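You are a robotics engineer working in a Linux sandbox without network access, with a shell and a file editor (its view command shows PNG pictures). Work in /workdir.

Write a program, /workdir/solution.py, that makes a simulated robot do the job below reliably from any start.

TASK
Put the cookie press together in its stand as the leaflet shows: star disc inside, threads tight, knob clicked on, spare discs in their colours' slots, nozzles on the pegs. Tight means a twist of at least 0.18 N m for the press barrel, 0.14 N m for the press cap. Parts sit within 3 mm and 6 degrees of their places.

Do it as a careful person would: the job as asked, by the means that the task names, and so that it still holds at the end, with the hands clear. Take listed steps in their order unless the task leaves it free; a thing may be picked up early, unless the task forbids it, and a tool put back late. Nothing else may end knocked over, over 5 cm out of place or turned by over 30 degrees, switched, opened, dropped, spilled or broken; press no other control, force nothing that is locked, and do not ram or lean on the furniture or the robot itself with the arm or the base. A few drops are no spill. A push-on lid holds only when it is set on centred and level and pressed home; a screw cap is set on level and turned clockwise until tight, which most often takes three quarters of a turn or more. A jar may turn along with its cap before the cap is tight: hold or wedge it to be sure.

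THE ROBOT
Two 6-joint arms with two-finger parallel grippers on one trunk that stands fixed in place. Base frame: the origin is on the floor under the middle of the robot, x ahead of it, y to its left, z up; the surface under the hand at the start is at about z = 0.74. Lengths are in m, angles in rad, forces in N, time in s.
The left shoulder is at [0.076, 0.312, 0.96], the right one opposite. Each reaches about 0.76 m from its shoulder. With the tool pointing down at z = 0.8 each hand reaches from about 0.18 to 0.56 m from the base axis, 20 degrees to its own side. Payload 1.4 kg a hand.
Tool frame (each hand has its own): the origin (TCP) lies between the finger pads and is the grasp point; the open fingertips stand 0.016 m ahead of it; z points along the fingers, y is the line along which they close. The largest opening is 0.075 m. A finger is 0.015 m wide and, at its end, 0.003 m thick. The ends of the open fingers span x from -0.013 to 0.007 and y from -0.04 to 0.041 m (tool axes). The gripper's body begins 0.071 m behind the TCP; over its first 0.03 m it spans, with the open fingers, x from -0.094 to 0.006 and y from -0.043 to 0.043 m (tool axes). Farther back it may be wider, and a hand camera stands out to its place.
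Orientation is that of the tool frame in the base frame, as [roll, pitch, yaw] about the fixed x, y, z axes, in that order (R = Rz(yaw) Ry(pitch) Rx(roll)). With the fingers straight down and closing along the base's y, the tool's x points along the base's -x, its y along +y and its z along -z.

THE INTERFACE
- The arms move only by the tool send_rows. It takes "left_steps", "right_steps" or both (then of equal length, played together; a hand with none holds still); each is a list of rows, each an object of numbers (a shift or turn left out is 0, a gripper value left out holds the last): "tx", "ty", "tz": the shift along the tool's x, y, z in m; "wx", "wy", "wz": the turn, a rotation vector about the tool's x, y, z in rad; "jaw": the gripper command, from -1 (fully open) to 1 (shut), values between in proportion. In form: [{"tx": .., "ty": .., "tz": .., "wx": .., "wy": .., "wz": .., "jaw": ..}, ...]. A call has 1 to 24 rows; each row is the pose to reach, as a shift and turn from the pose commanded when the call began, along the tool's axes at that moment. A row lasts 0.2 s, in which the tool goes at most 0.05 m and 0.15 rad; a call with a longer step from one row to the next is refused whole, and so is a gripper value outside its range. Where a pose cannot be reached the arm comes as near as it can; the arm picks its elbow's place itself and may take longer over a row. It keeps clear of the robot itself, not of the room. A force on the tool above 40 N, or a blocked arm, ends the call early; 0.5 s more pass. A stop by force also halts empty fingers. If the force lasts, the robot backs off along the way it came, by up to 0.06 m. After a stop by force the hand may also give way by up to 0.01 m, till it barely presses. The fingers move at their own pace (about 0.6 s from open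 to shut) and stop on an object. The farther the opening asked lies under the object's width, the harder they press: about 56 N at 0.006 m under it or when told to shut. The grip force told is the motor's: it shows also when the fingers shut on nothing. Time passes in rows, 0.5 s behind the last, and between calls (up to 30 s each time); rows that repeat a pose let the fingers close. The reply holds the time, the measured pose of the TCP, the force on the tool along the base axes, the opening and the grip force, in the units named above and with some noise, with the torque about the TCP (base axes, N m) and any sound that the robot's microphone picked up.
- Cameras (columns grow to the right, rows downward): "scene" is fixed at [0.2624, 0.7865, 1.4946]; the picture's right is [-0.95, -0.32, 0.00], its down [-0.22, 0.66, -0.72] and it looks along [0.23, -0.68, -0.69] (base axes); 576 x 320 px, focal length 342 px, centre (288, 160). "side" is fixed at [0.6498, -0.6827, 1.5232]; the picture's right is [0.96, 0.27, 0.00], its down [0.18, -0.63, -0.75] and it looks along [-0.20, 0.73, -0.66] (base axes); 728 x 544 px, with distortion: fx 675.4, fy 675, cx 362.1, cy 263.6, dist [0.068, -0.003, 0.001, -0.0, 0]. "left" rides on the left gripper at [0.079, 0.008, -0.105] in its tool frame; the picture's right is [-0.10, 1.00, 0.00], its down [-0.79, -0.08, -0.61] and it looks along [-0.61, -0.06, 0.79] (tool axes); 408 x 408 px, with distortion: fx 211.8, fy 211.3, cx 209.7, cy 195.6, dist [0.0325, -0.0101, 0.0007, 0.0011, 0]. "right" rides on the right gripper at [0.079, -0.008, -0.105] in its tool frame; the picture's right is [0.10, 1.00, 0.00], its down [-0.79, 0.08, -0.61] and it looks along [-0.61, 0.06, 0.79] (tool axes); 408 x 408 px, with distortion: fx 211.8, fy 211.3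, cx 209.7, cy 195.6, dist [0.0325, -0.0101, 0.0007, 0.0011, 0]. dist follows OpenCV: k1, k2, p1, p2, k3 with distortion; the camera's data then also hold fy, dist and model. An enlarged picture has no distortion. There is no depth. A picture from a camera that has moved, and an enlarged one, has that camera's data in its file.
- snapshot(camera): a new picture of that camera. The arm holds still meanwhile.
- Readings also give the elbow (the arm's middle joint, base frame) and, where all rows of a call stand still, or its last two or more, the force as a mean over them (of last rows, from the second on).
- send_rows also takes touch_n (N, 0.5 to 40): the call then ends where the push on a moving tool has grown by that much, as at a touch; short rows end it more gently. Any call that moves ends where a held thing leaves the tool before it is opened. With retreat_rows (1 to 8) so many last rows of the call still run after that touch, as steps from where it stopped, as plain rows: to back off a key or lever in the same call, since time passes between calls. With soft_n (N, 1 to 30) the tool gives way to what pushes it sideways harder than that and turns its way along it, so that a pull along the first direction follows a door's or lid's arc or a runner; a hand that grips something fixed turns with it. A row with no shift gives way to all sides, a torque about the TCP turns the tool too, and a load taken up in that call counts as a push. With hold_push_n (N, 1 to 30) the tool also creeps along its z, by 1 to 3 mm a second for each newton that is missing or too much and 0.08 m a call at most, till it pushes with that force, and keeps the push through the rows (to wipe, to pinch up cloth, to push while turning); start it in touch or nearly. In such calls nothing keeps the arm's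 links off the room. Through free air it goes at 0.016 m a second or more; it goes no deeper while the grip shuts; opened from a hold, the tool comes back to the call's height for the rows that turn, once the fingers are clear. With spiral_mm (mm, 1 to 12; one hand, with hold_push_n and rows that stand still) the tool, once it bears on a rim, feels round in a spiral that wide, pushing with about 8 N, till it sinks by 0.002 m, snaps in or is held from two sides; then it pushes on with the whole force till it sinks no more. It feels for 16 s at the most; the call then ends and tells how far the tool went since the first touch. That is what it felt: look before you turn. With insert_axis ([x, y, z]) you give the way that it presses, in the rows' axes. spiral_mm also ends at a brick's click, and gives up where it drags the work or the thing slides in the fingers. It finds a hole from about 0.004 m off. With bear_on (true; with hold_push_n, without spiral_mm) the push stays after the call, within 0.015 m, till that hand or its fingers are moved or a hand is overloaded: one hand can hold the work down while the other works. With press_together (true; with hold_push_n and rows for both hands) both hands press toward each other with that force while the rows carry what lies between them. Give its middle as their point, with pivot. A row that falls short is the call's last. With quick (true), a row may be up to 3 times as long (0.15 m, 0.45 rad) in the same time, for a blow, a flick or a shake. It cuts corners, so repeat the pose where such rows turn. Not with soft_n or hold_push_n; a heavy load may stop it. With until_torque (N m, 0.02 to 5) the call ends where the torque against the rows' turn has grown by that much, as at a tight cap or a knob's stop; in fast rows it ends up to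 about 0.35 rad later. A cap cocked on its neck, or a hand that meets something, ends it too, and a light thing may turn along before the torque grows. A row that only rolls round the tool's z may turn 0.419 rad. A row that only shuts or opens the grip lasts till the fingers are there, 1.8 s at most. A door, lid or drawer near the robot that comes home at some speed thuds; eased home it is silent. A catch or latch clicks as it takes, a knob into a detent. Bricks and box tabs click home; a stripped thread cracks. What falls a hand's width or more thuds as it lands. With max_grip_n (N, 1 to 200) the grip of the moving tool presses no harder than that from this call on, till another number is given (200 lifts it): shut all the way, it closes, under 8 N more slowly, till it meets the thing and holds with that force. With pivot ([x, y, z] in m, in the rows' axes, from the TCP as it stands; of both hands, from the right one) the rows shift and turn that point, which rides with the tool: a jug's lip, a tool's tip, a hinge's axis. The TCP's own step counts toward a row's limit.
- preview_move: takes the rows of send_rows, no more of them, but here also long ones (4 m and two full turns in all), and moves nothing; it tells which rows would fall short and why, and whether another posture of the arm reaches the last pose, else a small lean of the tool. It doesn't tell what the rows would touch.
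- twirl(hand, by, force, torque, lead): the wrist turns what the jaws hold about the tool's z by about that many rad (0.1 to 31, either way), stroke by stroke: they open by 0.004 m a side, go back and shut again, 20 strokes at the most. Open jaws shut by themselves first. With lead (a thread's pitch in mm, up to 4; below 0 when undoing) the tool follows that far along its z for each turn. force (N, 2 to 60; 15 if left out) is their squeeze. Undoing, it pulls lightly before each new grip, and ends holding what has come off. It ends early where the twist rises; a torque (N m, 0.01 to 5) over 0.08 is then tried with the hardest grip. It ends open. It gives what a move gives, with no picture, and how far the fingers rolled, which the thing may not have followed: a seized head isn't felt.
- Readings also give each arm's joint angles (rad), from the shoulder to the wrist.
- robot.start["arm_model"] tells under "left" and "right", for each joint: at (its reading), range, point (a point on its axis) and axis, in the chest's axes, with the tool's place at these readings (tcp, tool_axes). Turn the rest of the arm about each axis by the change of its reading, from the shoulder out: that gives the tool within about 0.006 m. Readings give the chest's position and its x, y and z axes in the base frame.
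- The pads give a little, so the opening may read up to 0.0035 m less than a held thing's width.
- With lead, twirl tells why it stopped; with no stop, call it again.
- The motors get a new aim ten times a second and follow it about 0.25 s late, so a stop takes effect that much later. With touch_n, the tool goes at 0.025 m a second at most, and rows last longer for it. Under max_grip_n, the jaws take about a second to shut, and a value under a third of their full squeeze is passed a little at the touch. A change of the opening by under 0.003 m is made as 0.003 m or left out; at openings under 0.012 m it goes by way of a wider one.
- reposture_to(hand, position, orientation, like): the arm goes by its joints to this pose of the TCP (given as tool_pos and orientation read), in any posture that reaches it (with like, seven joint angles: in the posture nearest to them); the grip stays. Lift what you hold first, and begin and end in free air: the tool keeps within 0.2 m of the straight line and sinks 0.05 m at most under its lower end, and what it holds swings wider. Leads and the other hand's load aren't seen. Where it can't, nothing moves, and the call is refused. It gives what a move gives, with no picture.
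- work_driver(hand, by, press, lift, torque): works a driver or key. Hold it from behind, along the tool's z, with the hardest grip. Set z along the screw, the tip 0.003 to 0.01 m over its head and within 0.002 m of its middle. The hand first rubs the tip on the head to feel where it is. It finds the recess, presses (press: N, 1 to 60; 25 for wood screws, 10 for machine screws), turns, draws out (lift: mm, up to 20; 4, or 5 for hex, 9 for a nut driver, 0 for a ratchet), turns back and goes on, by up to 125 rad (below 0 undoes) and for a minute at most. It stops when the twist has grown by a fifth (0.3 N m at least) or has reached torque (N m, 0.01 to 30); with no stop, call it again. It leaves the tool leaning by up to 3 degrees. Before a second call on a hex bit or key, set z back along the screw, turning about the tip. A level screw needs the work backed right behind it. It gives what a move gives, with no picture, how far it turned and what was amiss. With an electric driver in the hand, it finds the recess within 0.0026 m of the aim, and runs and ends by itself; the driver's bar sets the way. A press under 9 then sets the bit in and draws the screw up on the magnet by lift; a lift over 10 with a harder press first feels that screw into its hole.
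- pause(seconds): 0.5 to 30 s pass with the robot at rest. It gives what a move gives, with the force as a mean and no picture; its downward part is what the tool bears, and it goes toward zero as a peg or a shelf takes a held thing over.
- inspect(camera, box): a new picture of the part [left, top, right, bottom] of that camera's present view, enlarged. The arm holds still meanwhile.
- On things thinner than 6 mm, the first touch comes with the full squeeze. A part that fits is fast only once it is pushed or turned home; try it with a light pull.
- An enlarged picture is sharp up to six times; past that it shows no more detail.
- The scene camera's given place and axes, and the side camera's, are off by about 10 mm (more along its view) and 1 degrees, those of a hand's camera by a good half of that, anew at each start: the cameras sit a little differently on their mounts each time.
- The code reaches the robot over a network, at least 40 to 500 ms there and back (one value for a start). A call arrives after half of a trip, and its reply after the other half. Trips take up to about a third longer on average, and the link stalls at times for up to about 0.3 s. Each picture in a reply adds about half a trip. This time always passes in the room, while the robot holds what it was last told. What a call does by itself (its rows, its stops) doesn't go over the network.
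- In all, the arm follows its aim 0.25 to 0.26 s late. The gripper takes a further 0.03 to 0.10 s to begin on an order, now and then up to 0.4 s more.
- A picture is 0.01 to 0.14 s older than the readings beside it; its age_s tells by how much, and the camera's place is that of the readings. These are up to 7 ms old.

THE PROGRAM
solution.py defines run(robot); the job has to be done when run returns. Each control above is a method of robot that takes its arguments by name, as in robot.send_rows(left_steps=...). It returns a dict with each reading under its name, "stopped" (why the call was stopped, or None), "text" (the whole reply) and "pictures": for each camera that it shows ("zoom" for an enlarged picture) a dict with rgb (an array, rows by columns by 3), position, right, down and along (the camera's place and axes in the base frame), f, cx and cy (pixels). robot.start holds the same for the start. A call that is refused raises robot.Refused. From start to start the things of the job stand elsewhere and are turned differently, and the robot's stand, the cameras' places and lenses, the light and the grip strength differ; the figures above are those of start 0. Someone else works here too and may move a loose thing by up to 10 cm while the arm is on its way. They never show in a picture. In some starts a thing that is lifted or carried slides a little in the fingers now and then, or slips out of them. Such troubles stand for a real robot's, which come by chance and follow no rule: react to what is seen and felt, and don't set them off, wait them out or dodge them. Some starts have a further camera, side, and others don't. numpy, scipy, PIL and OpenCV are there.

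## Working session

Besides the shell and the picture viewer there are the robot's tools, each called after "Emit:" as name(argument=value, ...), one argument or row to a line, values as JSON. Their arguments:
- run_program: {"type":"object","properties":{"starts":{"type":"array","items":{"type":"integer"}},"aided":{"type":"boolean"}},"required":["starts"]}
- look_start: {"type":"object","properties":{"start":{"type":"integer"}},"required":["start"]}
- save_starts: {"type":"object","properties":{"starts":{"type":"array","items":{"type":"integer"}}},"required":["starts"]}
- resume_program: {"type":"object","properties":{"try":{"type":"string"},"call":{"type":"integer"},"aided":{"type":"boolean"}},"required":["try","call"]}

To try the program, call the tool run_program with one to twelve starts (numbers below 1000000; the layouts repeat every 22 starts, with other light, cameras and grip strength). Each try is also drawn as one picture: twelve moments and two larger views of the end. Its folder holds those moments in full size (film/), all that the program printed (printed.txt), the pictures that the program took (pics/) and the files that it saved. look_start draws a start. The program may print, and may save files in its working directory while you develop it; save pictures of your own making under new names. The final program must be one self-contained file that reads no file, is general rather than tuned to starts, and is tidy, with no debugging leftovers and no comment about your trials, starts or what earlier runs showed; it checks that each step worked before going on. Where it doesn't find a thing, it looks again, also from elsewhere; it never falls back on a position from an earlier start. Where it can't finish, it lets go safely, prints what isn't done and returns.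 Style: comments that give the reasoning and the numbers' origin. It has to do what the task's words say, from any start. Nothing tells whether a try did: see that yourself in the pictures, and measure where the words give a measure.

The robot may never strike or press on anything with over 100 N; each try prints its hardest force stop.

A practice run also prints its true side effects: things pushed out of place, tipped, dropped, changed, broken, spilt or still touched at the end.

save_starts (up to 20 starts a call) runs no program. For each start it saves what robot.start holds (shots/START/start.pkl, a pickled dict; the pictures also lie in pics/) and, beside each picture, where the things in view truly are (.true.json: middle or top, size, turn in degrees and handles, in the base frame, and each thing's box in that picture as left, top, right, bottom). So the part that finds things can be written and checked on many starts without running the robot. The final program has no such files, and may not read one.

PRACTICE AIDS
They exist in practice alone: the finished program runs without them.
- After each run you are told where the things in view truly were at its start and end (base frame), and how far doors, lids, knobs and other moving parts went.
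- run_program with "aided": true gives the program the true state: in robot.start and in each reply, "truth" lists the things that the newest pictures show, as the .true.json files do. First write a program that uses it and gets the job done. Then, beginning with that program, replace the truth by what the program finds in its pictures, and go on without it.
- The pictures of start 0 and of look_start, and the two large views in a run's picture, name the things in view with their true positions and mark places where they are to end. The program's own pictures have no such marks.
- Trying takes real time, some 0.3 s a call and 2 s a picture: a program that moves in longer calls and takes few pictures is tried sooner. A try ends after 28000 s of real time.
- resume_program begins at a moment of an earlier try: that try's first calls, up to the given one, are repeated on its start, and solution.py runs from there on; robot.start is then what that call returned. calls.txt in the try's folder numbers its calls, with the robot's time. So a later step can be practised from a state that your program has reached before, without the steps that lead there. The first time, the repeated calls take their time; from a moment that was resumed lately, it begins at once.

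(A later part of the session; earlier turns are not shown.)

```bash
cd /workdir && wc -l src/*.py && cat src/00_head.py src/30_arm.py
```

```text
   127 src/00_head.py
   220 src/10_shapes.py
    87 src/15_parts.py
   224 src/20_vision.py
   393 src/30_arm.py
   111 src/35_kinds.py
   165 src/40_bench.py
   103 src/45_calibration.py
   198 src/50_survey.py
   199 src/60_planner.py
   109 src/65_eyes.py
   248 src/70_hands.py
   301 src/80_job.py
  2485 total
"""Put the cookie press together in its stand, in the order of the leaflet.

The fits have about a millimetre of play, while the arms' readings are off by
degrees and their joints stick. So the work is guided by the two hand cameras:

- Calibration fits each arm's errors to sightings of the stand.
- Survey finds the things by matching their edges in panoramas.
- Planner picks the grips that bring a part from how it lies to its seat.
- Hands and Eyes line the part up in the view of both cameras, lower, press or
  screw it home, and measure how it sits.
- Job goes through the leaflet. After a setback, and at the end, it surveys
  the table afresh and does whatever is left.
"""
import itertools
from collections import Counter
from contextlib import suppress
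from dataclasses import dataclass
from functools import cached_property

import cv2
import numpy as np
from scipy.optimize import least_squares
from scipy.sparse.csgraph import dijkstra
from scipy.spatial import ConvexHull
from scipy.spatial.transform import Rotation

MM = 1e-3
DEG = np.pi / 180
TABLE = 0.74  # height of the table top, from the robot's description
UP = np.array([0.0, 0.0, 1.0])


class Setback(Exception):
    """A step did not work out; it may be worth another go."""


# --------------------------------------------------------------------------
# Poses. All are 4x4 matrices, and all helpers also take stacks of them.
# --------------------------------------------------------------------------

def unit(v):
    return v / np.maximum(np.linalg.norm(v, axis=-1, keepdims=True), 1e-12)


def dot(a, b):
    return np.einsum("...i,...i", a, b)


def shift(x=0.0, y=0.0, z=0.0):
    pose = np.tile(np.eye(4), np.broadcast(x, y, z).shape + (1, 1))
    pose[..., 0, 3], pose[..., 1, 3], pose[..., 2, 3] = x, y, z
    return pose


def plane_turn(i, j, angle):
    pose = np.tile(np.eye(4), np.shape(angle) + (1, 1))
    pose[..., i, i] = pose[..., j, j] = np.cos(angle)
    pose[..., j, i] = np.sin(angle)
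    pose[..., i, j] = -np.sin(angle)
    return pose


def rx(angle):
    return plane_turn(1, 2, angle)


def ry(angle):
    return plane_turn(2, 0, angle)


def rz(angle):
    return plane_turn(0, 1, angle)


def inverse(pose):
    return np.linalg.inv(pose)


def rotate(pose, vectors):
    return vectors @ np.swapaxes(pose[..., :3, :3], -1, -2)


def carry(pose, points):
    """Points given in a pose's frame, in the frame that the pose is in."""
    points = np.asarray(points, float)
    origin = pose[..., :3, 3] if points.ndim == 1 else pose[..., None, :3, 3]
    return rotate(pose, points) + origin


def nudge(pose, step):
    """The pose shifted by step[:3] and turned about its origin by step[3:]."""
    step = np.asarray(step, float)
    turn = Rotation.from_rotvec(step[..., 3:]).as_matrix()
    moved = np.broadcast_to(pose, np.broadcast_shapes(pose.shape, turn.shape[:-2] + (4, 4))).copy()
    moved[..., :3, :3] = turn @ pose[..., :3, :3]
    moved[..., :3, 3] += step[..., :3]
    return moved


def step_between(start, end):
    """The step that nudges one pose onto another."""
    turn = Rotation.from_matrix(end[..., :3, :3] @ np.swapaxes(start[..., :3, :3], -1, -2))
    return np.concatenate([end[..., :3, 3] - start[..., :3, 3], turn.as_rotvec()], axis=-1)


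def about(pivot):
    """Matrix from a step that turns about a pivot to the same step about the origin."""
    matrix = np.eye(6)
    matrix[:3, 3:] = np.cross(np.eye(3), pivot)
    return matrix


def swing(a, b):
    """Rotation vector of the shortest turn from direction a to direction b."""
    axis = np.cross(a, b)
    return unit(axis) * np.arctan2(np.linalg.norm(axis, axis=-1), dot(a, b))[..., None]


def heading(pose):
    return np.arctan2(pose[..., 1, 0], pose[..., 0, 0])


def spread(across, height, tilt, spin):
    """Standard deviations of a pose, from millimetres and degrees."""
    return np.array([across * MM, across * MM, height * MM, tilt * DEG, tilt * DEG, spin * DEG])


# --------------------------------------------------------------------------
# The arms.
# --------------------------------------------------------------------------

JOINTS = [0, 1, 3, 4, 5, 6]  # the readings hold a dummy third joint
# Link lengths as in robot.start["arm_model"], with the arm stretched ahead.
SHOULDER, UPPER_ARM, FOREARM, WRIST = 0.02, 0.264, (0.245, 0.06), 0.0741
FLANGE = shift(0.1662, 0, -0.044) @ ry(np.pi / 2)
STIFFNESS = np.array([80.0, 80, 80, 10, 10, 10])  # N m/rad: force read per lag
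# How far friction keeps each moving joint behind its aim: as a rule, and at most.
FRICTION = np.array([0.11, 0.62, 0.45, 0.27, 0.2, 0.2]) * DEG
MOST_FRICTION = np.array([0.45, 1.2, 1.1, 0.9, 0.7, 0.7]) * DEG
FLEX = 0.4 * MM  # m/N by which a pressing hand is read lower than it is
OPEN, EMPTY = 0.075, 0.5 * MM  # the widest opening, and less than a held disc reads
PADS, TIPS = 10 * MM * UP, 16 * MM * UP  # where the fingers touch a part, and end, in the tool's frame
STANDOFF = shift(z=-40 * MM)  # a hand comes and goes along its fingers
# Postures that hold a camera 0.4 m over the table's near edge, looking ahead and down.
# At the outer one an arm is out of the other's way.
INNER_LOOKOUT, OUTER_LOOKOUT = np.radians([(34, 0, 84, 81, 102, 50), (-29, -5, 88, 80, 75, -36)])


def finger_shape(side):
    """A finger about its pad: a 12 mm tip that widens backward and thickens."""
    sections = [(16, -7, 0, 2.5), (-12, -34, 0, 7), (-40, -62, 1, 19), (-54, -96, 2, 27), (-78, -96, 2, 30)]
    rings = [[(x, side * y, z) for x in (6.5, back) for y in (inner, outer)]
             for z, back, inner, outer in sections]
    return Shape([Solid(a + b) for a, b in zip(rings, rings[1:])])


def finger_outline(width):
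    """Both fingers' silhouette as the hand's own camera sees it."""
    corners = np.array([(6, 24, -50), (6, 6.5, -12), (6, 2, 16), (6, 0, 16), (-6, 0, 16), (-45, 1, -24)])
    rows = []
    for side in (-1, 1):
        line = (corners + (0, width / MM / 2, 0)) * (1, side, 1)
        for a, b, count in zip(line, line[1:], (10, 14, 4, 8, 16)):
            points = strew(a, b, np.linalg.norm(b - a) / count)
            rows.append(edge_rows(points, unit(b - a), np.eye(3)[0], np.eye(3)[0]))
    return Shape([prism(rectangle(1, 1), 0, 1)], rows)


FINGERS = {side: finger_shape(side) for side in (-1, 1)}
PALM = Shape([prism(rectangle(102, 92, -45), -96, -68), turned([(31, -205), (31, -96)], x=-44),
              prism(rectangle(24, 36, -85), -115, -96),
              prism(rectangle(90, 26, 30), -127, -114),  # the camera's stalk
              Solid([(85 + x, y, -115 + z) for x, z in polygon(21, 8) for y in (-23, 23)])])
WRIST_MOTOR = Shape([turned([(34, 30), (34, 100)], x=74), prism(rectangle(80, 76, 5), -36, 75)])
FOREARM_TUBE = Shape([Solid([(x, y, z + dz) for x, z in ((-30, 0), (60, 60), (245, 60))
                             for y, dz in polygon(38, 8)])])
UPPER_TUBE = Shape([turned([(45, 0), (45, 300)])])


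def hand_at(tool, width):
    return [*(Thing("finger", FINGERS[side], tool @ shift(y=side * width / 2)) for side in (-1, 1)),
            Thing("palm", PALM, tool)]


class Kinematics:
    """Where a hand truly is, given its joint readings.

    The readings are off by a shift and turn of the arm's foot, an offset in
    each joint and the links' sag; the camera sits a little off on its mount.
    `errors` holds all these; they are fitted to sightings of the stand.
    """

    DOUBT = np.r_[spread(15, 15, 0.5, 0.5), np.array([1.5, 2, 2, 4, 4, 5]) * DEG,
                  np.full(4, 0.6 * DEG), spread(0.4, 0.4, 0.5, 0.5)]

    def __init__(self, model, chest):
        self.mount = np.eye(4)  # the camera in the tool's frame
        self.foot = shift(*model["point"][0][:2]) @ shift(*chest)
        self.sense = np.sign(model["axis"][0][2])  # the arms mirror each other
        self.limits = np.array(model["range"])[JOINTS]
        self.set_errors(np.zeros(len(self.DOUBT)))

    def set_errors(self, errors):
        self.errors = errors
        self.skew = nudge(np.eye(4), errors[16:])
        self.trim(np.eye(4))

    def trim(self, correction):
        """Correct what the model leaves unexplained, for postures near the present one."""
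        self.base = correction @ nudge(self.foot, self.errors[:6]) @ inverse(self.foot)

    def chain(self, q):
        """Frames of the upper arm, forearm, wrist and tool, as they are read."""
        q = np.moveaxis(q, -1, 0)
        upper = self.foot @ rz(self.sense * q[0]) @ shift(SHOULDER) @ ry(q[1])
        fore = upper @ shift(z=UPPER_ARM) @ ry(q[2] - np.pi / 2)
        wrist = fore @ shift(FOREARM[0], 0, FOREARM[1]) @ ry(q[3])
        tool = wrist @ shift(WRIST) @ rz(self.sense * (np.pi / 2 - q[4])) @ rx(self.sense * q[5]) @ FLANGE
        return upper, fore, wrist, tool

    def unchain(self, tool):
        """The readings, elbow up, at which the tool is read at a pose, or NaN."""
        hand = inverse(self.foot) @ tool @ inverse(FLANGE)
        x, y, z = np.moveaxis(hand[..., :3, 3], -1, 0)
        slew = np.arctan2(y, x)
        hand = rz(-slew) @ hand
        pitch = np.arctan2(-hand[..., 2, 0], hand[..., 0, 0])
        out, up = np.hypot(x, y) - SHOULDER - WRIST * np.cos(pitch), z + WRIST * np.sin(pitch)
        forearm = np.hypot(*FOREARM)
        cosine = (out ** 2 + up ** 2 - UPPER_ARM ** 2 - forearm ** 2) / (2 * UPPER_ARM * forearm)
        bend = np.arccos(np.where(np.abs(cosine) < 1, cosine, np.nan))
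        shoulder = np.arctan2(out, up) - np.arctan2(forearm * np.sin(bend), UPPER_ARM + forearm * np.cos(bend))
        elbow = bend + np.arctan2(FOREARM[1], FOREARM[0])
        return np.stack([self.sense * slew, shoulder, elbow, pitch - shoulder - elbow + np.pi / 2,
                         np.pi / 2 - self.sense * np.arcsin(hand[..., 1, 0].clip(-1, 1)),
                         self.sense * np.arctan2(-hand[..., 1, 2], hand[..., 1, 1])], axis=-1)

    def joint_errors(self, q):
        """Offsets, and sag in proportion to the weight's lever about each joint."""
        fore = q[..., 1] + q[..., 2] - np.pi / 2
        pitch = fore + q[..., 3]
        hand = np.cos(pitch) * (0.6 + 0.4 * np.sin(q[..., 4]))
        elbow = 0.78 * np.cos(fore - 0.24) + 0.22 * hand
        shoulder = np.sin(q[..., 1]) + 0.7 * elbow
        sideways = np.sin(pitch) * np.cos(q[..., 4])
        levers = np.stack([0 * hand, shoulder - 1, elbow - 0.8, hand - 0.4, sideways, 0 * hand], axis=-1)
        return self.errors[6:12] + levers * np.r_[0, self.errors[12:16], 0]

    def links(self, q):
        return [self.base @ frame for frame in self.chain(q + self.joint_errors(q))]

    def tool(self, q):
        return self.links(q)[-1]

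    def camera(self, q):
        return self.tool(q) @ self.skew @ self.mount

    def solve(self, tool):
        """The readings at which the tool truly has a pose, or NaN."""
        true = q = self.unchain(inverse(self.base) @ tool)
        for _ in range(3):
            q = true - self.joint_errors(q)
        return q

    def slack(self, q):
        """Angle left to the nearest joint limit or to a stretched elbow."""
        room = np.minimum(q - self.limits[:, 0], self.limits[:, 1] - q).min(-1)
        # The elbow is straight at 0.24 rad; the wrist locks at its fifth joint's ends.
        room = np.minimum(room, np.minimum(q[..., 2] - 0.5, 1.3 - np.abs(q[..., 4] - np.pi / 2)))
        return np.nan_to_num(room, nan=-1.0)

    def jacobian(self, q, point=(0, 0, 0), as_read=False):
        postures = q + np.vstack([np.zeros(6), 1e-5 * np.eye(6)])
        poses = (self.chain(postures)[-1] if as_read else self.tool(postures)) @ shift(*point)
        return step_between(poses[0], poses[1:]).T * 1e5


def leading(path):
    """The aims that take the joints along a path, against their friction."""
    return path[1:] + (np.diff(path, axis=0) / (0.07 * DEG)).clip(-1, 1) * FRICTION


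def camera_pose(picture):
    pose = shift(*picture["position"])
    pose[:3, :3] = Rotation.from_matrix(np.c_[picture["right"], picture["down"], picture["along"]]).as_matrix()
    return pose


class Arm:
    """One arm: its readings, its moves and its camera."""

    def __init__(self, robot, side, readings):
        self.robot, self.side, self.readings = robot, side, readings
        self.picture = robot.start["pictures"][side]
        self.model = Kinematics(robot.start["arm_model"][side], readings["chest position"])
        self.given_mount = inverse(self.model.chain(self.q)[-1]) @ camera_pose(self.picture)
        self.model.mount = self.given_mount
        self.aim = self.q  # the joint angles last commanded
        self.aim_known = False
        self.lag = np.zeros(6)  # where each joint stands within its friction's slack
        self.held = None  # a Thing, its pose in the tool's frame
        self.sounds = ""

    def reading(self, name):
        return np.array(self.readings[f"{self.side}_{name}"], float)

    def call(self, control, **arguments):
        reply = getattr(self.robot, control)(**arguments)
        self.readings.update(reply)
        self.sounds += reply["text"].partition("heard:")[2]
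        return reply

    @property
    def q(self):
        """Joint angles; the tool's position is read more finely than they are."""
        coarse = self.reading("joint angles")[JOINTS]
        rates = self.model.jacobian(coarse, as_read=True)[:3]
        miss = self.reading("tool_pos") - self.model.chain(coarse)[-1][:3, 3]
        return coarse + rates.T @ np.linalg.solve(rates @ rates.T + 0.03 * np.eye(3), miss)

    @property
    def tool(self):
        return self.model.tool(self.q)

    @property
    def width(self):
        return float(self.reading("gripper_width"))

    @property
    def load(self):
        """The held part, in the base frame."""
        return self.held.at(self.tool @ self.held.pose)

    def body(self, q=None, width=None):
        """The arm's links as things, the fingers first."""
        upper, fore, wrist, tool = self.model.links(self.q if q is None else q)
        return [*hand_at(tool, self.width if width is None else width), Thing("wrist", WRIST_MOTOR, wrist),
                Thing("forearm", FOREARM_TUBE, fore), Thing("upper arm", UPPER_TUBE, upper)]

    def clearance(self, postures, width, obstacles, held=None):
        """Room about the arm in each posture, beyond what its shapes may be off by."""
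        upper, fore, wrist, tool = self.model.links(postures)
        groups = [(tool, FINGERS[side], shift(y=side * width / 2), 0) for side in (-1, 1)]
        groups += [(tool, PALM, np.eye(4), 3 * MM), (wrist, WRIST_MOTOR, np.eye(4), 8 * MM),
                   (fore, FOREARM_TUBE, np.eye(4), 8 * MM)]
        groups += [(tool, held.shape, held.pose, 0)] if held else []
        rooms = [room_about(shape, frames @ pose, obstacles) - allowance for frames, shape, pose, allowance in groups]
        # The robot refuses to bring a hand within 70 mm of its upper arm's axis.
        palm = carry(inverse(upper) @ tool, PALM.corners)
        palm[..., 2] -= palm[..., 2].clip(0, UPPER_ARM)
        return np.min([*rooms, np.linalg.norm(palm, axis=2).min(1) - 70 * MM], axis=0)

    def send(self, aims, width=None, **options):
        """Command one set of joint angles per row. Returns the last reply."""
        if np.isnan(aims).any():
            raise Setback(f"the {self.side} arm is stretched out")
        for first in range(0, len(aims), 24):
            batch = np.array(aims[first:first + 24])
            poses = inverse(self.model.chain(self.aim)[-1]) @ self.model.chain(batch)[-1]
            rows = [dict(zip(("tx", "ty", "tz", "wx", "wy", "wz"), step))
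                    for step in step_between(np.eye(4), poses).tolist()]
            if width is not None:
                for row in rows:
                    row["jaw"] = float(np.clip(1 - 2 * width / OPEN, -1, 1))
            reply = self.call("send_rows", **{f"{self.side}_steps": rows}, **options)
            for aim in batch:
                self.aim, self.lag = aim, (self.lag + aim - self.aim).clip(-FRICTION, FRICTION)
            if "left the tool" in reply["text"]:
                self.held = None
            if reply["stopped"] or "out of reach" in reply["text"]:
                self.aim, self.aim_known = self.q, False
                raise Setback(f"the {self.side} arm was stopped: {reply['stopped'] or 'out of reach'}")
        return reply

    def relax(self):
        """Aim outright where the arm is, so that it does not spring when the fingers open."""
        aim = self.q
        pose = self.model.chain(aim)[-1]
        with suppress(self.robot.Refused):  # as it is next to the other hand
            self.call("reposture_to", hand=self.side, position=pose[:3, 3].tolist(),
                      orientation=Rotation.from_matrix(pose[:3, :3]).as_euler("xyz").tolist(),
                      like=np.insert(aim, 2, 0).tolist())
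            self.aim, self.aim_known, self.lag = aim, True, np.zeros(6)

    def pin_aim(self):
        """Rows count from the commanded pose, which is not told after a stop."""
        if not self.aim_known:
            self.relax()

    def paced(self, corners, stride):
        """Rows along a joint path, none longer than `stride` (or 3 rad per metre of it)."""
        if np.isnan(corners).any():
            return corners
        fine = np.vstack([corners[:1], *(np.linspace(a, b, 21)[1:] for a, b in zip(corners, corners[1:]))])
        tools = self.model.chain(fine)[-1]
        steps = step_between(tools[:-1], tools[1:])
        lengths = np.max([np.linalg.norm(steps[:, :3], axis=1), np.linalg.norm(steps[:, 3:], axis=1) / 3,
                          np.abs(np.diff(fine, axis=0)).max(1) / 4], axis=0)
        run = np.r_[0, np.cumsum(lengths + 1e-9)]
        # The soft arm swings after a sudden stop, so the last rows get shorter.
        strides = [min(stride, 4 * MM)]
        while sum(strides) < run[-1]:
            strides.insert(0, min(stride, 2.5 * strides[0]))
        marks = np.cumsum(strides) * run[-1] / sum(strides)
        return np.stack([np.interp(marks, run, joint) for joint in fine.T], axis=1)

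    def follow(self, corners, stride, width=None):
        """Run along a joint path through free air."""
        self.pin_aim()
        self.send(self.paced(np.vstack([self.aim, leading(corners)]), stride), width)
        if self.aim[2] < 0.8:  # with a nearly straight elbow, the arm swings on for over a second
            self.send([self.aim] * 6)

    def joint_rates(self):
        """How the joints' aims change with a commanded shift."""
        return np.linalg.inv(self.model.jacobian(self.aim, as_read=True))[:, :3]

    def send_shifts(self, shifts, **options):
        """Command shifts from the present aim, and no turn.

        Commands are resolved to about half a degree, so that any turn jolts
        the joints by millimetres; a plain shift is good to half a millimetre.
        """
        return self.send(self.model.unchain(shift(*np.transpose(shifts)) @ self.model.chain(self.aim)[-1]), **options)

    def glide(self, offset, point, stride=8 * MM, **options):
        """Move a point of the hand along a straight line."""
        self.pin_aim()
        rates, joint_rates = self.model.jacobian(self.q, point)[:3], self.joint_rates()
        count = int(1.5 * np.linalg.norm(offset) / stride) + 1
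        line = np.outer(1 - (1 - np.arange(1, count + 1) / count) ** 1.5, offset)
        shifts = line.copy()
        for _ in range(60):  # grow the commands till they have taken up the friction's slack
            lag = self.lag + shifts @ joint_rates.T
            shifts += 0.5 * (line - (lag - lag.clip(-FRICTION, FRICTION)) @ rates.T)
        return self.send_shifts(line + 0.8 * (shifts - line), **options)  # better short than past

    def withdraw(self):
        """Draw the hand back along its fingers, as far as the arm reaches that way."""
        ways = np.outer((1, 0.75, 0.5, 0.25), rotate(self.tool, STANDOFF[:3, 3]))
        self.glide(ways[np.argmax(self.model.slack(self.model.solve(shift(*ways.T) @ self.tool)) > -0.05)], PADS)

    def miss(self, goal, point):
        """The way from a point of the hand to where it is at a goal pose."""
        return carry(goal, point) - carry(self.tool, point)

    def held_back(self, point):
        """How far something other than the joints' friction keeps a point from its aim."""
        # Commands are rounded to millimetres, which are degrees to a nearly straight elbow.
        outward = unit(self.model.links(self.q)[2][:3, 3] - self.model.foot[:3, 3])
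        leads = self.aim - self.q + np.outer([0, -0.5, 0.5, -1, 1], self.joint_rates() @ outward * MM)
        excess = leads - leads.clip(-MOST_FRICTION, MOST_FRICTION)
        return self.model.jacobian(self.q, point)[:3] @ excess[dot(excess, excess).argmin()]

    def creep(self, goal, point, way, stride=3 * MM, across=1.5 * MM):
        """Bring a point of the hand to a goal along a line, unless it meets something.

        The friction varies too much to be foreseen, so this goes in short
        steps, each of which mends the last. Returns the distance left.
        """
        nearest, idle = np.inf, 0
        while idle < 6:
            miss, held_back = self.miss(goal, point), self.held_back(point)
            left = miss @ way
            aside = miss - left * way
            off = np.linalg.norm(aside)
            distance = np.hypot(max(left, 0), off)
            nearest, idle = (distance, 0) if distance < nearest - 0.6 * MM else (nearest, idle + 1)
            note("  creep", round(left / MM, 1), aside / MM, held_back / MM)
            if held_back @ way > (3 * MM if idle else 9 * MM) or left < 1 * MM and off < across:
                break
            ahead = min(max(left, 0), max(left / 2, 3 * MM), stride * np.clip(1.5 - off / stride, 0, 1))
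            sideways = 0.7 * unit(aside) * max(off - across / 4, 0)  # all of it would overshoot
            self.glide((ahead + held_back @ way) * way + sideways - held_back, point)
        return self.miss(goal, point) @ way

    def strain(self, q, push, point):
        """How far ahead to aim the joints, which are springs, to press a point down."""
        return self.model.jacobian(q, point)[2] * -push / STIFFNESS

    def grip(self, squeeze):
        self.send([self.aim], 0.0, max_grip_n=squeeze)
        self.send([self.aim] * 2)

    def release(self, opening):
        self.send([self.aim], opening, max_grip_n=200)
        self.held = None

    def field(self):
        """What the camera would show now; for its geometry only."""
        return View(self.picture, self.model.camera(self.q))

    def look(self, points=None, margin=0.0, box=None, others=()):
        """An enlarged picture about some points, or of a box of pixels."""
        whole = self.field()
        if box is None:
            pixels = whole.project(points).clip(0, whole.size)
            half = np.ptp(pixels, axis=0).max() / 2 + margin * whole.scale(points.mean(0))
            half = np.clip(half, whole.size[0] / 10, whole.size[0] / 2.2)
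            middle = ((pixels.min(0) + pixels.max(0)) / 2).clip(half, whole.size - half)
            box = np.r_[middle - half, middle + half].clip(0, whole.size[0])
        picture = self.robot.inspect(camera=self.side, box=[float(edge) for edge in box])["pictures"]["zoom"]
        # The picture has the finest reading of the hand's turn, but its place has an offset of its own.
        pose = camera_pose(picture) @ inverse(self.given_mount)
        pose[:3, 3] = self.reading("tool_pos")
        self.readings[f"{self.side}_joint angles"] = np.insert(self.model.unchain(pose), 2, 0)
        return View(picture, self.model.camera(self.q), [*self.body()[:2], self.palm_front(), *others])

    def panorama(self, others):
        """The half of the picture that the fingers leave free, from eight enlarged tiles."""
        size = len(self.picture["rgb"])
        tile = 0.28 * size
        tiles = [self.look(box=(x, y, x + tile, y + tile), others=others)
                 for y in (0, 0.85 * tile) for x in np.linspace(0, 0.999 * size - tile, 4)]
        return stitch(tiles)

    def palm_front(self):
        return Thing("palm", Shape(PALM.solids[:2]), self.tool)
```

```bash
cd /workdir && cat src/60_planner.py src/80_job.py
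```

```text
# --------------------------------------------------------------------------
# Planning. Most places can be reached only with a leaning hand, and a part
# may lie the wrong way round. So the way of a part is searched for among all
# its grips, with stops on the table and passes from hand to hand.
# Costs are in units of one such change of grip.
# --------------------------------------------------------------------------

LIFT = 30 * MM  # a part is lifted so far straight up, at least, before it is carried off
NOTCH = 8 * DEG  # a thread is turned in such steps, so that its stop is felt in time


def stances(arm, tools, opening, obstacles, rise=LIFT):
    """Postures for some tool poses, and their costs for want of reach and room."""
    there, before, above = (arm.model.solve(poses) for poses in (tools, tools @ STANDOFF, shift(z=rise) @ tools))
    slack = np.min([arm.model.slack(q) for q in (there, before, above)], axis=0)
    room, fit = np.ones(len(tools)), slack > 0.03
    for q in (there, before):
        if fit.any():
            room[fit] = np.minimum(room[fit], arm.clearance(q[fit], opening, obstacles))
            fit &= room > -2 * MM
    costs = ((0.25 - slack) / 0.2).clip(0) ** 2 + ((4 * MM - room) / (3.5 * MM)).clip(0) ** 2
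    # Among equals, take the one with the most to spare. An upright hand sees and presses best.
    costs += 0.1 * (1 - slack.clip(0, 1)) + 0.1 * np.abs(tools[:, 2, 1]) + 0.4 * (1 + tools[:, 2, 2])
    return there, np.where(fit, costs, np.inf)


@dataclass(eq=False)
class Hold:
    arm: Arm
    grip: Grip


class Planner:
    def __init__(self, bench):
        self.bench = bench

    def stance(self, hold, thing, rise=LIFT):
        """The best posture in which to hold a thing where it is, and its cost."""
        tools = thing.pose @ KINDS[thing.name].turns @ hold.grip.tool
        obstacles, opening = [*self.bench.around(thing.name), thing, SURROUNDINGS], hold.grip.opening
        if hold.grip.bears:  # a finger that comes down on anything else misses the part
            tools, opening = shift(z=HOVER) @ tools, opening + 6 * MM
        postures, costs = stances(hold.arm, tools, opening, obstacles, rise)
        return postures[costs.argmin()], costs.min()

    def holds(self, name):
        return [Hold(arm, grip) for arm in self.bench.arms for grip in KINDS[name].grips]

    def best_hold(self, thing, stops):
        """A hold to take a part in, if possible one that also suits one of some stops."""
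        costs = {hold: hold.grip.cost + self.stance(hold, thing)[1] for hold in self.holds(thing.name)}
        return min((hold for hold in costs if np.isfinite(costs[hold])),
                   key=lambda hold: costs[hold] + min([6, *(self.stance(hold, stop)[1] for stop in stops)]))

    def way_out(self, thing):
        """The straight drag that takes a part nearest to open ground in easy reach, by a map of centimetres."""
        ticks = np.arange(-30, 31)
        ways = 0.01 * grid(ticks, ticks)
        places, lengths = np.r_[thing.middle[:2], thing.bottom + 5 * MM] + ways, np.linalg.norm(ways, axis=1)
        pieces = [Thing(other.name, Shape([solid]), other.pose)
                  for other in (*self.bench.around(thing.name), SURROUNDINGS) for solid in other.shape.solids]
        room = np.min([piece.distance(places, 0.1) for piece in pieces if piece.top > thing.bottom + 7 * MM], axis=0)
        room -= np.ptp(thing.corners[:, :2], axis=0).mean() / 2
        reach = np.min([np.hypot(*(places - arm.model.foot[:3, 3]).T[:2]) for arm in self.bench.arms], axis=0)
        free = room > np.minimum(room[lengths == 0] + 0.3 * lengths - MM, 3 * MM)
        free &= reach < np.maximum(reach[lengths == 0] + 0.01, 0.7)  # the fingertips get no farther
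        reached = (room > 0.035) & (np.abs(reach - 0.38) < 0.1) & (lengths > 0.035)
        costs = -50 * room.clip(None, 0.05)
        for _ in range(80):  # count the steps from there, round what is in between
            costs += ~reached
            reached = free & (cv2.dilate(np.uint8(reached).reshape(len(ticks), -1), None).ravel() > 0)
        lines = (np.array([polygon(length, 24) for length in range(1, 11)]).round() + 30).astype(int) @ (len(ticks), 1)
        ends = lines[free[lines].cumprod(0) > 0]
        if not len(ends):
            raise Setback(f"the {thing.name} is hemmed in")
        return ways[ends[(costs + 5 * lengths)[ends].argmin()]]

    def touch(self, thing, way):
        """An arm and its tool's pose to drag a part with shut fingertips, and as much of the way as it can go."""
        tips = [(*thing.middle[:2], thing.top + HOVER)]
        if thing.shape not in (DISC, RING, CAP):  # the others would roll from under the tips, and are hooked
            tips = np.r_[thing.middle[:2], thing.bottom + HOVER] - np.outer(np.arange(0.015, 0.08, 0.01), unit(way))
        turns, leans = rz(np.arange(0, 360, 15) * DEG), ry(np.pi - np.arange(0, 70, 7.5) * DEG)
        tools = (turns[:, None, None] @ leans[:, None] @ turns[::2] @ shift(*-TIPS)).reshape(-1, 4, 4)
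        tools = np.vstack([shift(*tip) @ tools for tip in tips])
        obstacles, arms = [*self.bench.around(thing.name), SURROUNDINGS], self.bench.arms
        for part in (way, way / 2, way / 4):
            costs = np.array([sum(stances(arm, shift(*part * k) @ tools, 0, obstacles + [thing] * (k == 0))[1]
                                  for k in (0, 0.5, 1)) for arm in arms])
            costs += 30 * np.linalg.norm(carry(tools, TIPS) - thing.middle, axis=1)
            side, best = np.unravel_index(costs.argmin(), costs.shape)
            note("touch", side, part / MM, costs.min(), angle_between(tools[best, :3, 2], -UP) / DEG, (carry(tools[best], TIPS) - thing.middle) / MM)
            if np.isfinite(costs.min()):
                return arms[side], tools[best], part
        raise Setback(f"no hand can get at the {thing.name}")

    def sweep(self, thing, grips):
        """An arm and its tool's poses, half a notch apart, for a long and easy clockwise stroke."""
        count, options = round(2 * np.pi / NOTCH), []
        for arm, grip in itertools.product(self.bench.arms, grips):
            tools = thing.pose @ rz(-np.arange(3 * count) * NOTCH / 2) @ grip.tool
            postures, costs = stances(arm, tools[:2 * count:2], OPEN, [*self.bench.around(), SURROUNDINGS])
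            for notches in (6, 10, 14):
                spans = (np.arange(count)[:, None] + np.arange(notches + 1)) % count
                moves = np.nan_to_num(np.abs(np.diff(postures[spans], axis=1)))
                # The less the big joints move, the less their friction jerks the part.
                totals = costs[spans].max(1) + 7 / notches + 2.5 * moves[..., :3].sum(2).mean(1)
                totals += 9 * (moves.max((1, 2)) > 0.5)  # the wrist would flip over on the way
                first = totals.argmin()
                options.append((totals[first], arm, tools[2 * first:2 * (first + notches) + 1]))
        cost, arm, tools = min(options, key=lambda option: option[0])
        note("sweep", cost, arm.side, len(tools), angle_between(tools[0, :3, 2], -UP) / DEG)
        if np.isinf(cost):
            raise Setback(f"no hand can turn the {thing.name}")
        return arm, tools

    @cached_property
    def offers(self):
        """For each arm, easy postures with the hand in the free air between the arms."""
        random, count = self.bench.random, 30000
        tools = shift(*random.uniform((0.3, -0.15, TABLE + 0.14), (0.5, 0.15, TABLE + 0.3), (count, 3)).T)
        tools[:, :3, :3] = Rotation.random(count, random).as_matrix()
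        postures = {arm: arm.model.solve(tools) for arm in self.bench.arms}
        return {arm: q[arm.model.slack(q) > 0.2] for arm, q in postures.items()}

    def meeting(self, name, giver, taker):
        """Postures of both arms for passing a part, or None."""
        part = Thing(name, KINDS[name].shape, shift(z=2))
        hand = [part, *(link for width in (giver.grip.width, giver.grip.opening)
                        for link in hand_at(part.pose @ giver.grip.tool, width))]
        grips = KINDS[name].turns @ taker.grip.tool
        room, apart = (np.min([room_about(link.shape, part.pose @ grips @ link.pose, things)
                               for link in hand_at(np.eye(4), width)], axis=0)
                       for width, things in ((taker.grip.opening, hand), (taker.grip.width, hand[1:])))
        reserve = 1.5 * MM * (giver.grip in KINDS[name].grips)  # for a grip that is yet to be taken
        grips = grips[(room > 1.5 * MM + reserve) & (apart > max(2 * MM + 2 * reserve, apart.max() - 2 * MM))][:6]
        if not len(grips):
            return None
        offers = self.offers[giver.arm]
        tools = giver.arm.model.tool(offers)[:, None] @ inverse(giver.grip.tool) @ grips
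        postures = np.stack([taker.arm.model.solve(tools @ back) for back in (np.eye(4), STANDOFF)], axis=2)
        slack = np.minimum(taker.arm.model.slack(postures).min(2), giver.arm.model.slack(offers)[:, None])
        things = [*self.bench.around(name), SURROUNDINGS]
        for i, j in zip(*np.unravel_index(np.argsort(-slack, axis=None)[:12], slack.shape)):
            links = giver.arm.body(offers[i])[3:]
            if (slack[i, j] > 0.15 and giver.arm.clearance(offers[i:i + 1], OPEN, things) > TRANSIT_MARGIN
                    and taker.arm.clearance(postures[i, j], OPEN, things + links).min() > TRANSIT_MARGIN):
                return offers[i], postures[i, j, 0]
        return None

    def stops(self, name, tilts):
        """The part set down on the barest spots before each arm and between them."""
        kind, stops = KINDS[name], []
        for side in (0.22, 0, -0.22):
            spots = np.array([(x, side + y, TABLE) for x in np.arange(0.27, 0.45, 0.015)
                              for y in np.arange(-0.09, 0.1, 0.015)])
            room = np.min([thing.distance(spots + 5 * MM * UP, 0.1) for thing in self.bench.around(name)], axis=0)
            best = np.argmax(room - 0.2 * np.hypot(spots[:, 0] - 0.4 + 0.05 * (side == 0), spots[:, 1] - side))
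            for tilt in tilts if room[best] > kind.shape.radius else ():
                stops += [Thing(name, kind.shape, shift(*spots[best]) @ rz(turn * DEG) @ resting(kind.shape, tilt))
                          for turn in range(0, 360, 45 if tilt % 180 else 360)]
        return stops

    def plan(self, start, seat, rise, whim):
        """The holds and stops that bring a part from a place, or out of a hold, to its seat.

        With some whim the grips cost a random extra, so that a way that failed is not just repeated.
        """
        kind = KINDS[seat.name]
        nodes = [start, seat, *self.holds(seat.name), *self.stops(seat.name, kind.steady)]
        held = [i for i, node in enumerate(nodes) if isinstance(node, Hold)]
        tools = np.array([kind.turns @ nodes[i].grip.tool for i in held])
        left = np.array([nodes[i].arm is self.bench.arms[0] for i in held])
        rises = [rise if node is seat else LIFT for node in nodes]

        # First guess the costs, without the obstacles. Hands meet best from opposite sides.
        costs = np.full((len(nodes), len(nodes)), np.inf)
        facing = np.einsum("ik,jnk->ijn", tools[:, 0, :3, 2], tools[:, :, :3, 2]).min(2)
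        costs[np.ix_(held, held)] = np.where((left[:, None] != left) & (facing < 0.2), 1.7 + 0.4 * facing, np.inf)
        for i in set(range(len(nodes))) - set(held):
            for arm, own in zip(self.bench.arms, (left, ~left)):
                guesses = stances(arm, (nodes[i].pose @ tools[own]).reshape(-1, 4, 4), PLAY, [], rises[i])[1]
                costs[i, np.compress(own, held)] = guesses.reshape(own.sum(), -1).min(1)
        costs = np.minimum(costs, costs.T)
        # A part that is laid on its side may roll, so standing it up is better.
        fees = np.array([node.grip.cost if isinstance(node, Hold) else 1.4 - 0.4 * node.axis[2] for node in nodes])
        fees[1] = 0
        fees[held] += whim * (1 + np.sin(0.6 * np.array(held) + self.bench.random.uniform(0, 7)))

        def true_cost(i, j):
            if i in held and j in held:
                return fees[j] + costs[i, j] if self.meeting(seat.name, nodes[i], nodes[j]) else np.inf
            hold, place = (i, j) if i in held else (j, i)
            return fees[j] + self.stance(nodes[hold], nodes[place], rises[place])[1]

        path = cheapest_path(costs + fees, true_cost, 500)
        return [nodes[i] for i in path[1:]]


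# --------------------------------------------------------------------------
# The job.
# --------------------------------------------------------------------------

@dataclass
class Seat:
    pose: np.ndarray  # in the stand's frame
    entry: float  # mm above where it is let go, at which a part is clear of what it goes into
    guided: float  # mm above there from which it is guided, and is pressed instead of steered
    guides: tuple = ()  # the parts that it meets on its way in
    push: float = LIGHT
    landmark: str = None  # the highest part that stands fast by then
    snaps: bool = False
    sink: float = 0  # mm that it sinks after it is let go
    twist: float = 0  # N m, from the task
    wrench: list = None  # the grips to screw it by
    leeway: float = 1  # times the task's 3 mm and 6 degrees, by which it may seem to be off

    @property
    def rise(self):
        """How far above its place the hand must be able to hold the part."""
        return self.entry * MM + 0.02

    def most_push(self, left):
        """A snap fit goes freely up to its catch; held up higher, it has missed and would glance off."""
        return LIGHT if self.snaps and left > (self.guided + 2) * MM else self.push


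# In the order of the leaflet's steps. A slot does not centre its disc, so the cameras'
# error is taken off its leeway; the knob sways with its rod, and its click vouches for it.
SEATS = {
    **{f"{colour} disc": Seat(on_edge(SLOT_X, y, DECK), 14, 2, leeway=0.8)
       for colour, y in zip(("red", "blue", "green"), SLOT_YS)},
    **{name: Seat(shift(x * MM, y * MM, DECK * MM), 13, 4) for name, (x, y) in zip(NOZZLES, PEGS)},
    "ring": Seat(shift(z=DECK * MM), 8, 2),
    # The ring has no room for fingers beside the disc, so that is let go just over its mouth.
    "star disc": Seat(shift(z=21 * MM), 0, 0, ("ring",), push=0, sink=24.5),
    "barrel": Seat(shift(z=23 * MM), 9, 2, ("ring",), landmark="ring", sink=6.5, twist=0.18,
                   wrench=side_grips(48, 72, 6, 0, (-90, 90))),
    "plunger": Seat(shift(z=23.3 * MM), 85, 81, ("barrel",), FIRM, "barrel"),
    "cap": Seat(shift(z=96 * MM), 35, 3, ("plunger", "barrel"), landmark="barrel", sink=5.5, twist=0.14,
                wrench=side_grips(58, 9, 9, 0, (-90, 90))),
    "knob": Seat(shift(z=124 * MM), 13, 5, ("plunger",), FIRM, "cap", snaps=True, leeway=1.5),
}
SPARES, PRESS = [*SEATS][:3], [*SEATS][6:]  # each part of the press goes onto the one before
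# Parts that are hardly to be seen once another is on.
ENCLOSED = {"ring": "barrel", "star disc": "barrel", "plunger": "barrel", "barrel": "cap"}
PATIENCE = 6  # setbacks with one part before it is given up


class Job:
    def __init__(self, robot):
        self.troubles = Setback, robot.Refused, ValueError  # the last where there is nothing to choose from
        self.bench = Bench(robot)
        self.calibration = Calibration(self.bench)
        self.survey = Survey(self.bench)
        self.planner = Planner(self.bench)
        self.eyes = Eyes(self.bench)
        self.hands = Hands(self.bench, self.planner, self.eyes)
        self.done, self.setbacks, self.drags = set(), Counter(), Counter()
        self.arrow = 0  # how clearly the barrel's arrow was read
        self.report = {}  # the last measurements of what the task gives a measure for

    def seat(self, name, above=0.0):
        pose = shift(z=above * MM) @ self.bench.things["stand"].pose @ SEATS[name].pose
        return Thing(name, KINDS[name].shape, pose)

    def offset(self, name):
        """How far a part is from its seat, in millimetres and degrees."""
        return KINDS[name].offset(self.seat(name), self.bench.things[name]) / spread(1, 1, 1, 1)

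    def sits(self, name, across, above, tilt):
        """Whether a part is at its seat, within so many millimetres and degrees."""
        if name not in self.bench.things:
            return False
        step = self.offset(name)
        return np.hypot(*step[:2]) < across and -5 < step[2] < above and np.linalg.norm(step[3:]) < tilt

    def sits_right(self, name, above=2.5):
        return self.sits(name, 3 * SEATS[name].leeway, above * max(SEATS[name].leeway, 1), 6 * SEATS[name].leeway)

    def examine(self, name):
        thing = self.eyes.examine(name, SEATS[name].landmark)
        distance, angle = np.linalg.norm(self.offset(name).reshape(2, 3), axis=1)
        self.report[name] = f"{distance:.1f} mm {angle:.0f} deg"
        return thing

    def take_stock(self):
        """Find the things, and see whether what was done still holds."""
        things = self.bench.things
        self.calibration.run()
        self.survey.look_round()
        things.update({name: self.seat(name) for name in self.done})
        if not self.bench.loads():  # a held part hides too much
            things.pop("towel", None)
            for name in KINDS:
                if not (name in self.done and self.sits(ENCLOSED.get(name), 6, 12, 15)):
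                    self.survey.find_part(name, self.seat(name).pose)
                if name in self.done and self.sits(name, 5, 5, 15):
                    things[name] = self.seat(name)
                elif name in self.done:
                    self.done.remove(name)
                    if name in PRESS and self.done & {*PRESS[2:]}:
                        self.setbacks[name] = PATIENCE  # screwed parts cannot be taken one by one
            self.survey.find_towel()
            self.arrow = 0
            if "barrel" in things and "barrel" not in self.done:
                others = self.bench.around("barrel")
                self.heed_arrow(sum(arrow_sense(view, things["barrel"], others) for view in self.survey.views))
        self.bench.explored, self.survey.views = True, []

    def heed_arrow(self, sense):
        """The barrel's ends look alike; only its printed arrow tells which is to be up."""
        self.arrow = abs(sense)
        if sense < 0:
            self.bench.things["barrel"] = upended(self.bench.things["barrel"])

    def seek_arrow(self, arm):
        """Look from both sides where the barrel lies; in the hand, look at what was underneath."""
        if arm:
            self.hands.show_barrel(arm)
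            self.arrow = 1
        for sign in (1, -1):
            if not self.arrow:
                barrel = self.bench.things["barrel"]
                self.bench.park_both()
                self.heed_arrow(self.eyes.arrow_from(barrel, sign * unit(np.cross(barrel.axis, UP))))

    def make_way(self, thing, target):
        """Move the loose part that keeps the hands from another, or else drag that one."""
        things = self.bench.things
        loose = [things[name] for name in KINDS if name in {*things} - {thing.name, *self.done} and KINDS[name].steady]
        for blocker in loose:
            if np.linalg.norm(blocker.middle - thing.middle) < 0.22:  # the length of a hand
                del things[blocker.name]
                steps = self.planner.plan(thing, target, SEATS[thing.name].rise, 0)
                things[blocker.name] = blocker
                if steps:
                    on_end = [tilt for tilt in KINDS[blocker.name].steady if tilt % 180 == 0]  # or it may roll off
                    hold = self.planner.best_hold(blocker, self.planner.stops(blocker.name, on_end))
                    note("blocker", blocker.name, show(hold))
                    self.hands.take(hold, blocker)
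                    return self.hands.put_aside(hold.arm)
        self.hands.rake(thing)
        self.drags[thing.name] += 1
        self.setbacks[thing.name] -= self.drags[thing.name] <= PATIENCE  # a drag is progress, for a while
        raise Setback(f"the {thing.name} had to be dragged")

    def bring(self, target):
        """Get a part into a hand in which it can go to its target. Returns that arm."""
        for _ in range(8):
            arm = self.bench.holder()
            if not arm and target.name not in self.bench.things:
                raise Setback(f"the {target.name} is not to be seen")
            if target.name == "barrel" and not self.arrow:
                self.seek_arrow(arm)
            start = hold_of(arm) if arm else self.bench.things[target.name]
            whim = 0.3 * max(self.setbacks[target.name] - 1, 0)
            steps = self.planner.plan(start, target, SEATS[target.name].rise, whim)
            note("plan", target.name, len(steps), *map(show, steps))
            if not steps and arm:
                break
            if not steps:
                self.make_way(start, target)
            elif steps[0] is target:
                return arm
            elif not arm:
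                self.hands.take(steps[0], start)
            elif isinstance(steps[0], Hold):
                self.hands.pass_over(start, steps[0])
            else:
                self.hands.set_down(arm, steps[0])
        raise Setback(f"no way to get the {target.name} to its place")

    def insert(self, name):
        seat = SEATS[name]
        goal = self.seat(name, seat.sink)
        if name == "star disc" and self.sits(name, 8, 12, 40):  # caught in the ring, where no fingers get round it
            self.done.remove("ring")
            del self.bench.things[name]
            self.hands.empty(self.bench.things["ring"])
            self.fit("ring")
            raise Setback(f"the {name} had to be tipped out")
        if seat.push == FIRM and self.sits(name, 20, seat.guided + 2, 20):
            # A push fit that has begun to take must not be lifted: the press would come along.
            hold = self.planner.best_hold(self.examine(name), [goal])
            self.hands.seize(hold, self.bench.things[name])
            arm = hold.arm
            tool = displaced(arm.load, KINDS[name].offset(arm.load, goal)).pose @ inverse(arm.held.pose)
            point = arm.held.pose[:3, 3]
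        else:
            arm = self.bring(goal)
            tool, point = self.hands.line_up(arm, goal, seat, [self.seat(guide) for guide in seat.guides])
        if seat.push == FIRM:
            try:
                home = self.hands.lower(arm, tool, point, seat)
            finally:
                if "snap" in arm.sounds or seat.most_push(np.linalg.norm(arm.miss(tool, point))) == FIRM:
                    self.hands.let_go(arm)
            if seat.snaps and not home:
                raise Setback(f"the {name} does not click")
        elif seat.push:
            if not self.hands.lower(arm, tool, point, seat):
                self.eyes.check_load(arm, self.eyes.watching(arm.load))
                if arm.load.middle[2] > goal.middle[2] + 3 * MM:
                    raise Setback(f"the {name} does not go in")
            if name in SPARES:
                self.hands.centre(arm, goal)
            else:
                self.hands.let_go(arm)
        else:
            arm.release(arm.width + PLAY)
            arm.withdraw()
            self.bench.things[name] = self.seat(name)

    def fit(self, name):
        """Do a part's step of the leaflet, going on from wherever that has got to."""
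        seat = SEATS[name]
        loose = seat.sink * (seat.twist > 0) + 2.5
        if self.sits(name, 6, loose + 4, 15):
            self.examine(name)
        if seat.snaps or not self.sits_right(name, loose):
            self.insert(name)
            self.examine(name)
        note("INSERTED", name, KINDS[name].offset(self.seat(name), self.bench.things[name]) / spread(1, 1, 1, 1), tr(name, "stand"))
        if seat.twist and self.sits(name, 4, loose, 6):
            twist = self.hands.screw(self.seat(name, seat.sink / 2), seat.wrench, seat.twist)
            self.report[f"{name}'s twist"] = f"{twist:.2f} N m"
            self.bench.things[name] = self.seat(name)
            self.examine(name)
            note("SCREWED", name, KINDS[name].offset(self.seat(name), self.bench.things[name]) / spread(1, 1, 1, 1), tr(name, "stand"))
        if not self.sits_right(name):
            raise Setback(f"the {name} does not sit right")
        self.bench.things[name] = self.seat(name)
        self.done.add(name)

    def check_spares(self):
        """A touch or a jolt can set a disc rolling, by less than a panorama shows."""
        for name in SPARES:
            self.examine(name)
            note("SPARE", name, KINDS[name].offset(self.seat(name), self.bench.things[name]) / spread(1, 1, 1, 1))
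            if not self.sits_right(name):
                print(f"Setback: the {name} has shifted")
                self.done.remove(name)
                self.setbacks[name] += 1

    def back_off(self):
        """Get the hands clear after a setback. Every second time, start afresh with a held part."""
        for arm in self.bench.arms:
            if arm.width < EMPTY:
                arm.held = None
        for arm in sorted(self.bench.arms, key=lambda arm: arm.held is not None):
            with suppress(*self.troubles):
                if len(self.bench.loads()) == 2:
                    self.hands.let_go(arm)
                elif arm.clearance(arm.q[None], arm.width, self.bench.obstacles(arm), arm.held) < 0.015:
                    arm.glide(LIFT * UP if arm.held else rotate(arm.tool, STANDOFF[:3, 3]), PADS)
                if arm.held:
                    count = self.setbacks[arm.held.name]
                    if count == PATIENCE or count in (2, 4) and KINDS[arm.held.name].steady:
                        self.hands.put_aside(arm)

    def pending(self):
        """The steps that are left and can be tried; a part that is in a hand goes first."""
        names = [name for name in SEATS if name not in self.done and self.setbacks[name] < PATIENCE]
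        names = [name for name in names if name not in PRESS or self.done >= {*PRESS[:PRESS.index(name)]}]
        held = [load.name for load in self.bench.loads()]
        return [name for name in names if name in held or not held]

    def run(self):
        """Take stock and do what is left, till a fresh look shows that nothing is left."""
        while self.setbacks["survey"] < PATIENCE:
            step = "survey"
            try:
                self.take_stock()
                if not self.pending():
                    break
                while self.pending():
                    step = self.pending()[0]
                    note(checkpoint(self, step))
                    self.fit(step)
                    if step in (*SPARES, "knob") and self.done >= {*SPARES}:
                        self.check_spares()
                self.setbacks[step] += 1
            except self.troubles as trouble:
                print(f"Setback: {trouble}")
                note("SETBACK", step, trouble, traceback.extract_tb(trouble.__traceback__)[-4:])
                self.setbacks[step] += 1
                self.back_off()
        for arm in self.bench.arms * 2:
            with suppress(*self.troubles):
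                if arm.held:
                    self.hands.put_aside(arm)
                self.bench.park(arm)
        print("As last measured:", ", ".join(f"{name} {measure}" for name, measure in self.report.items()))
        missing = [name for name in SEATS if name not in self.done]
        print(f"Not done: {', '.join(missing)}" if missing else "The cookie press is put together.")


def run(robot):
    Job(robot).run()
```

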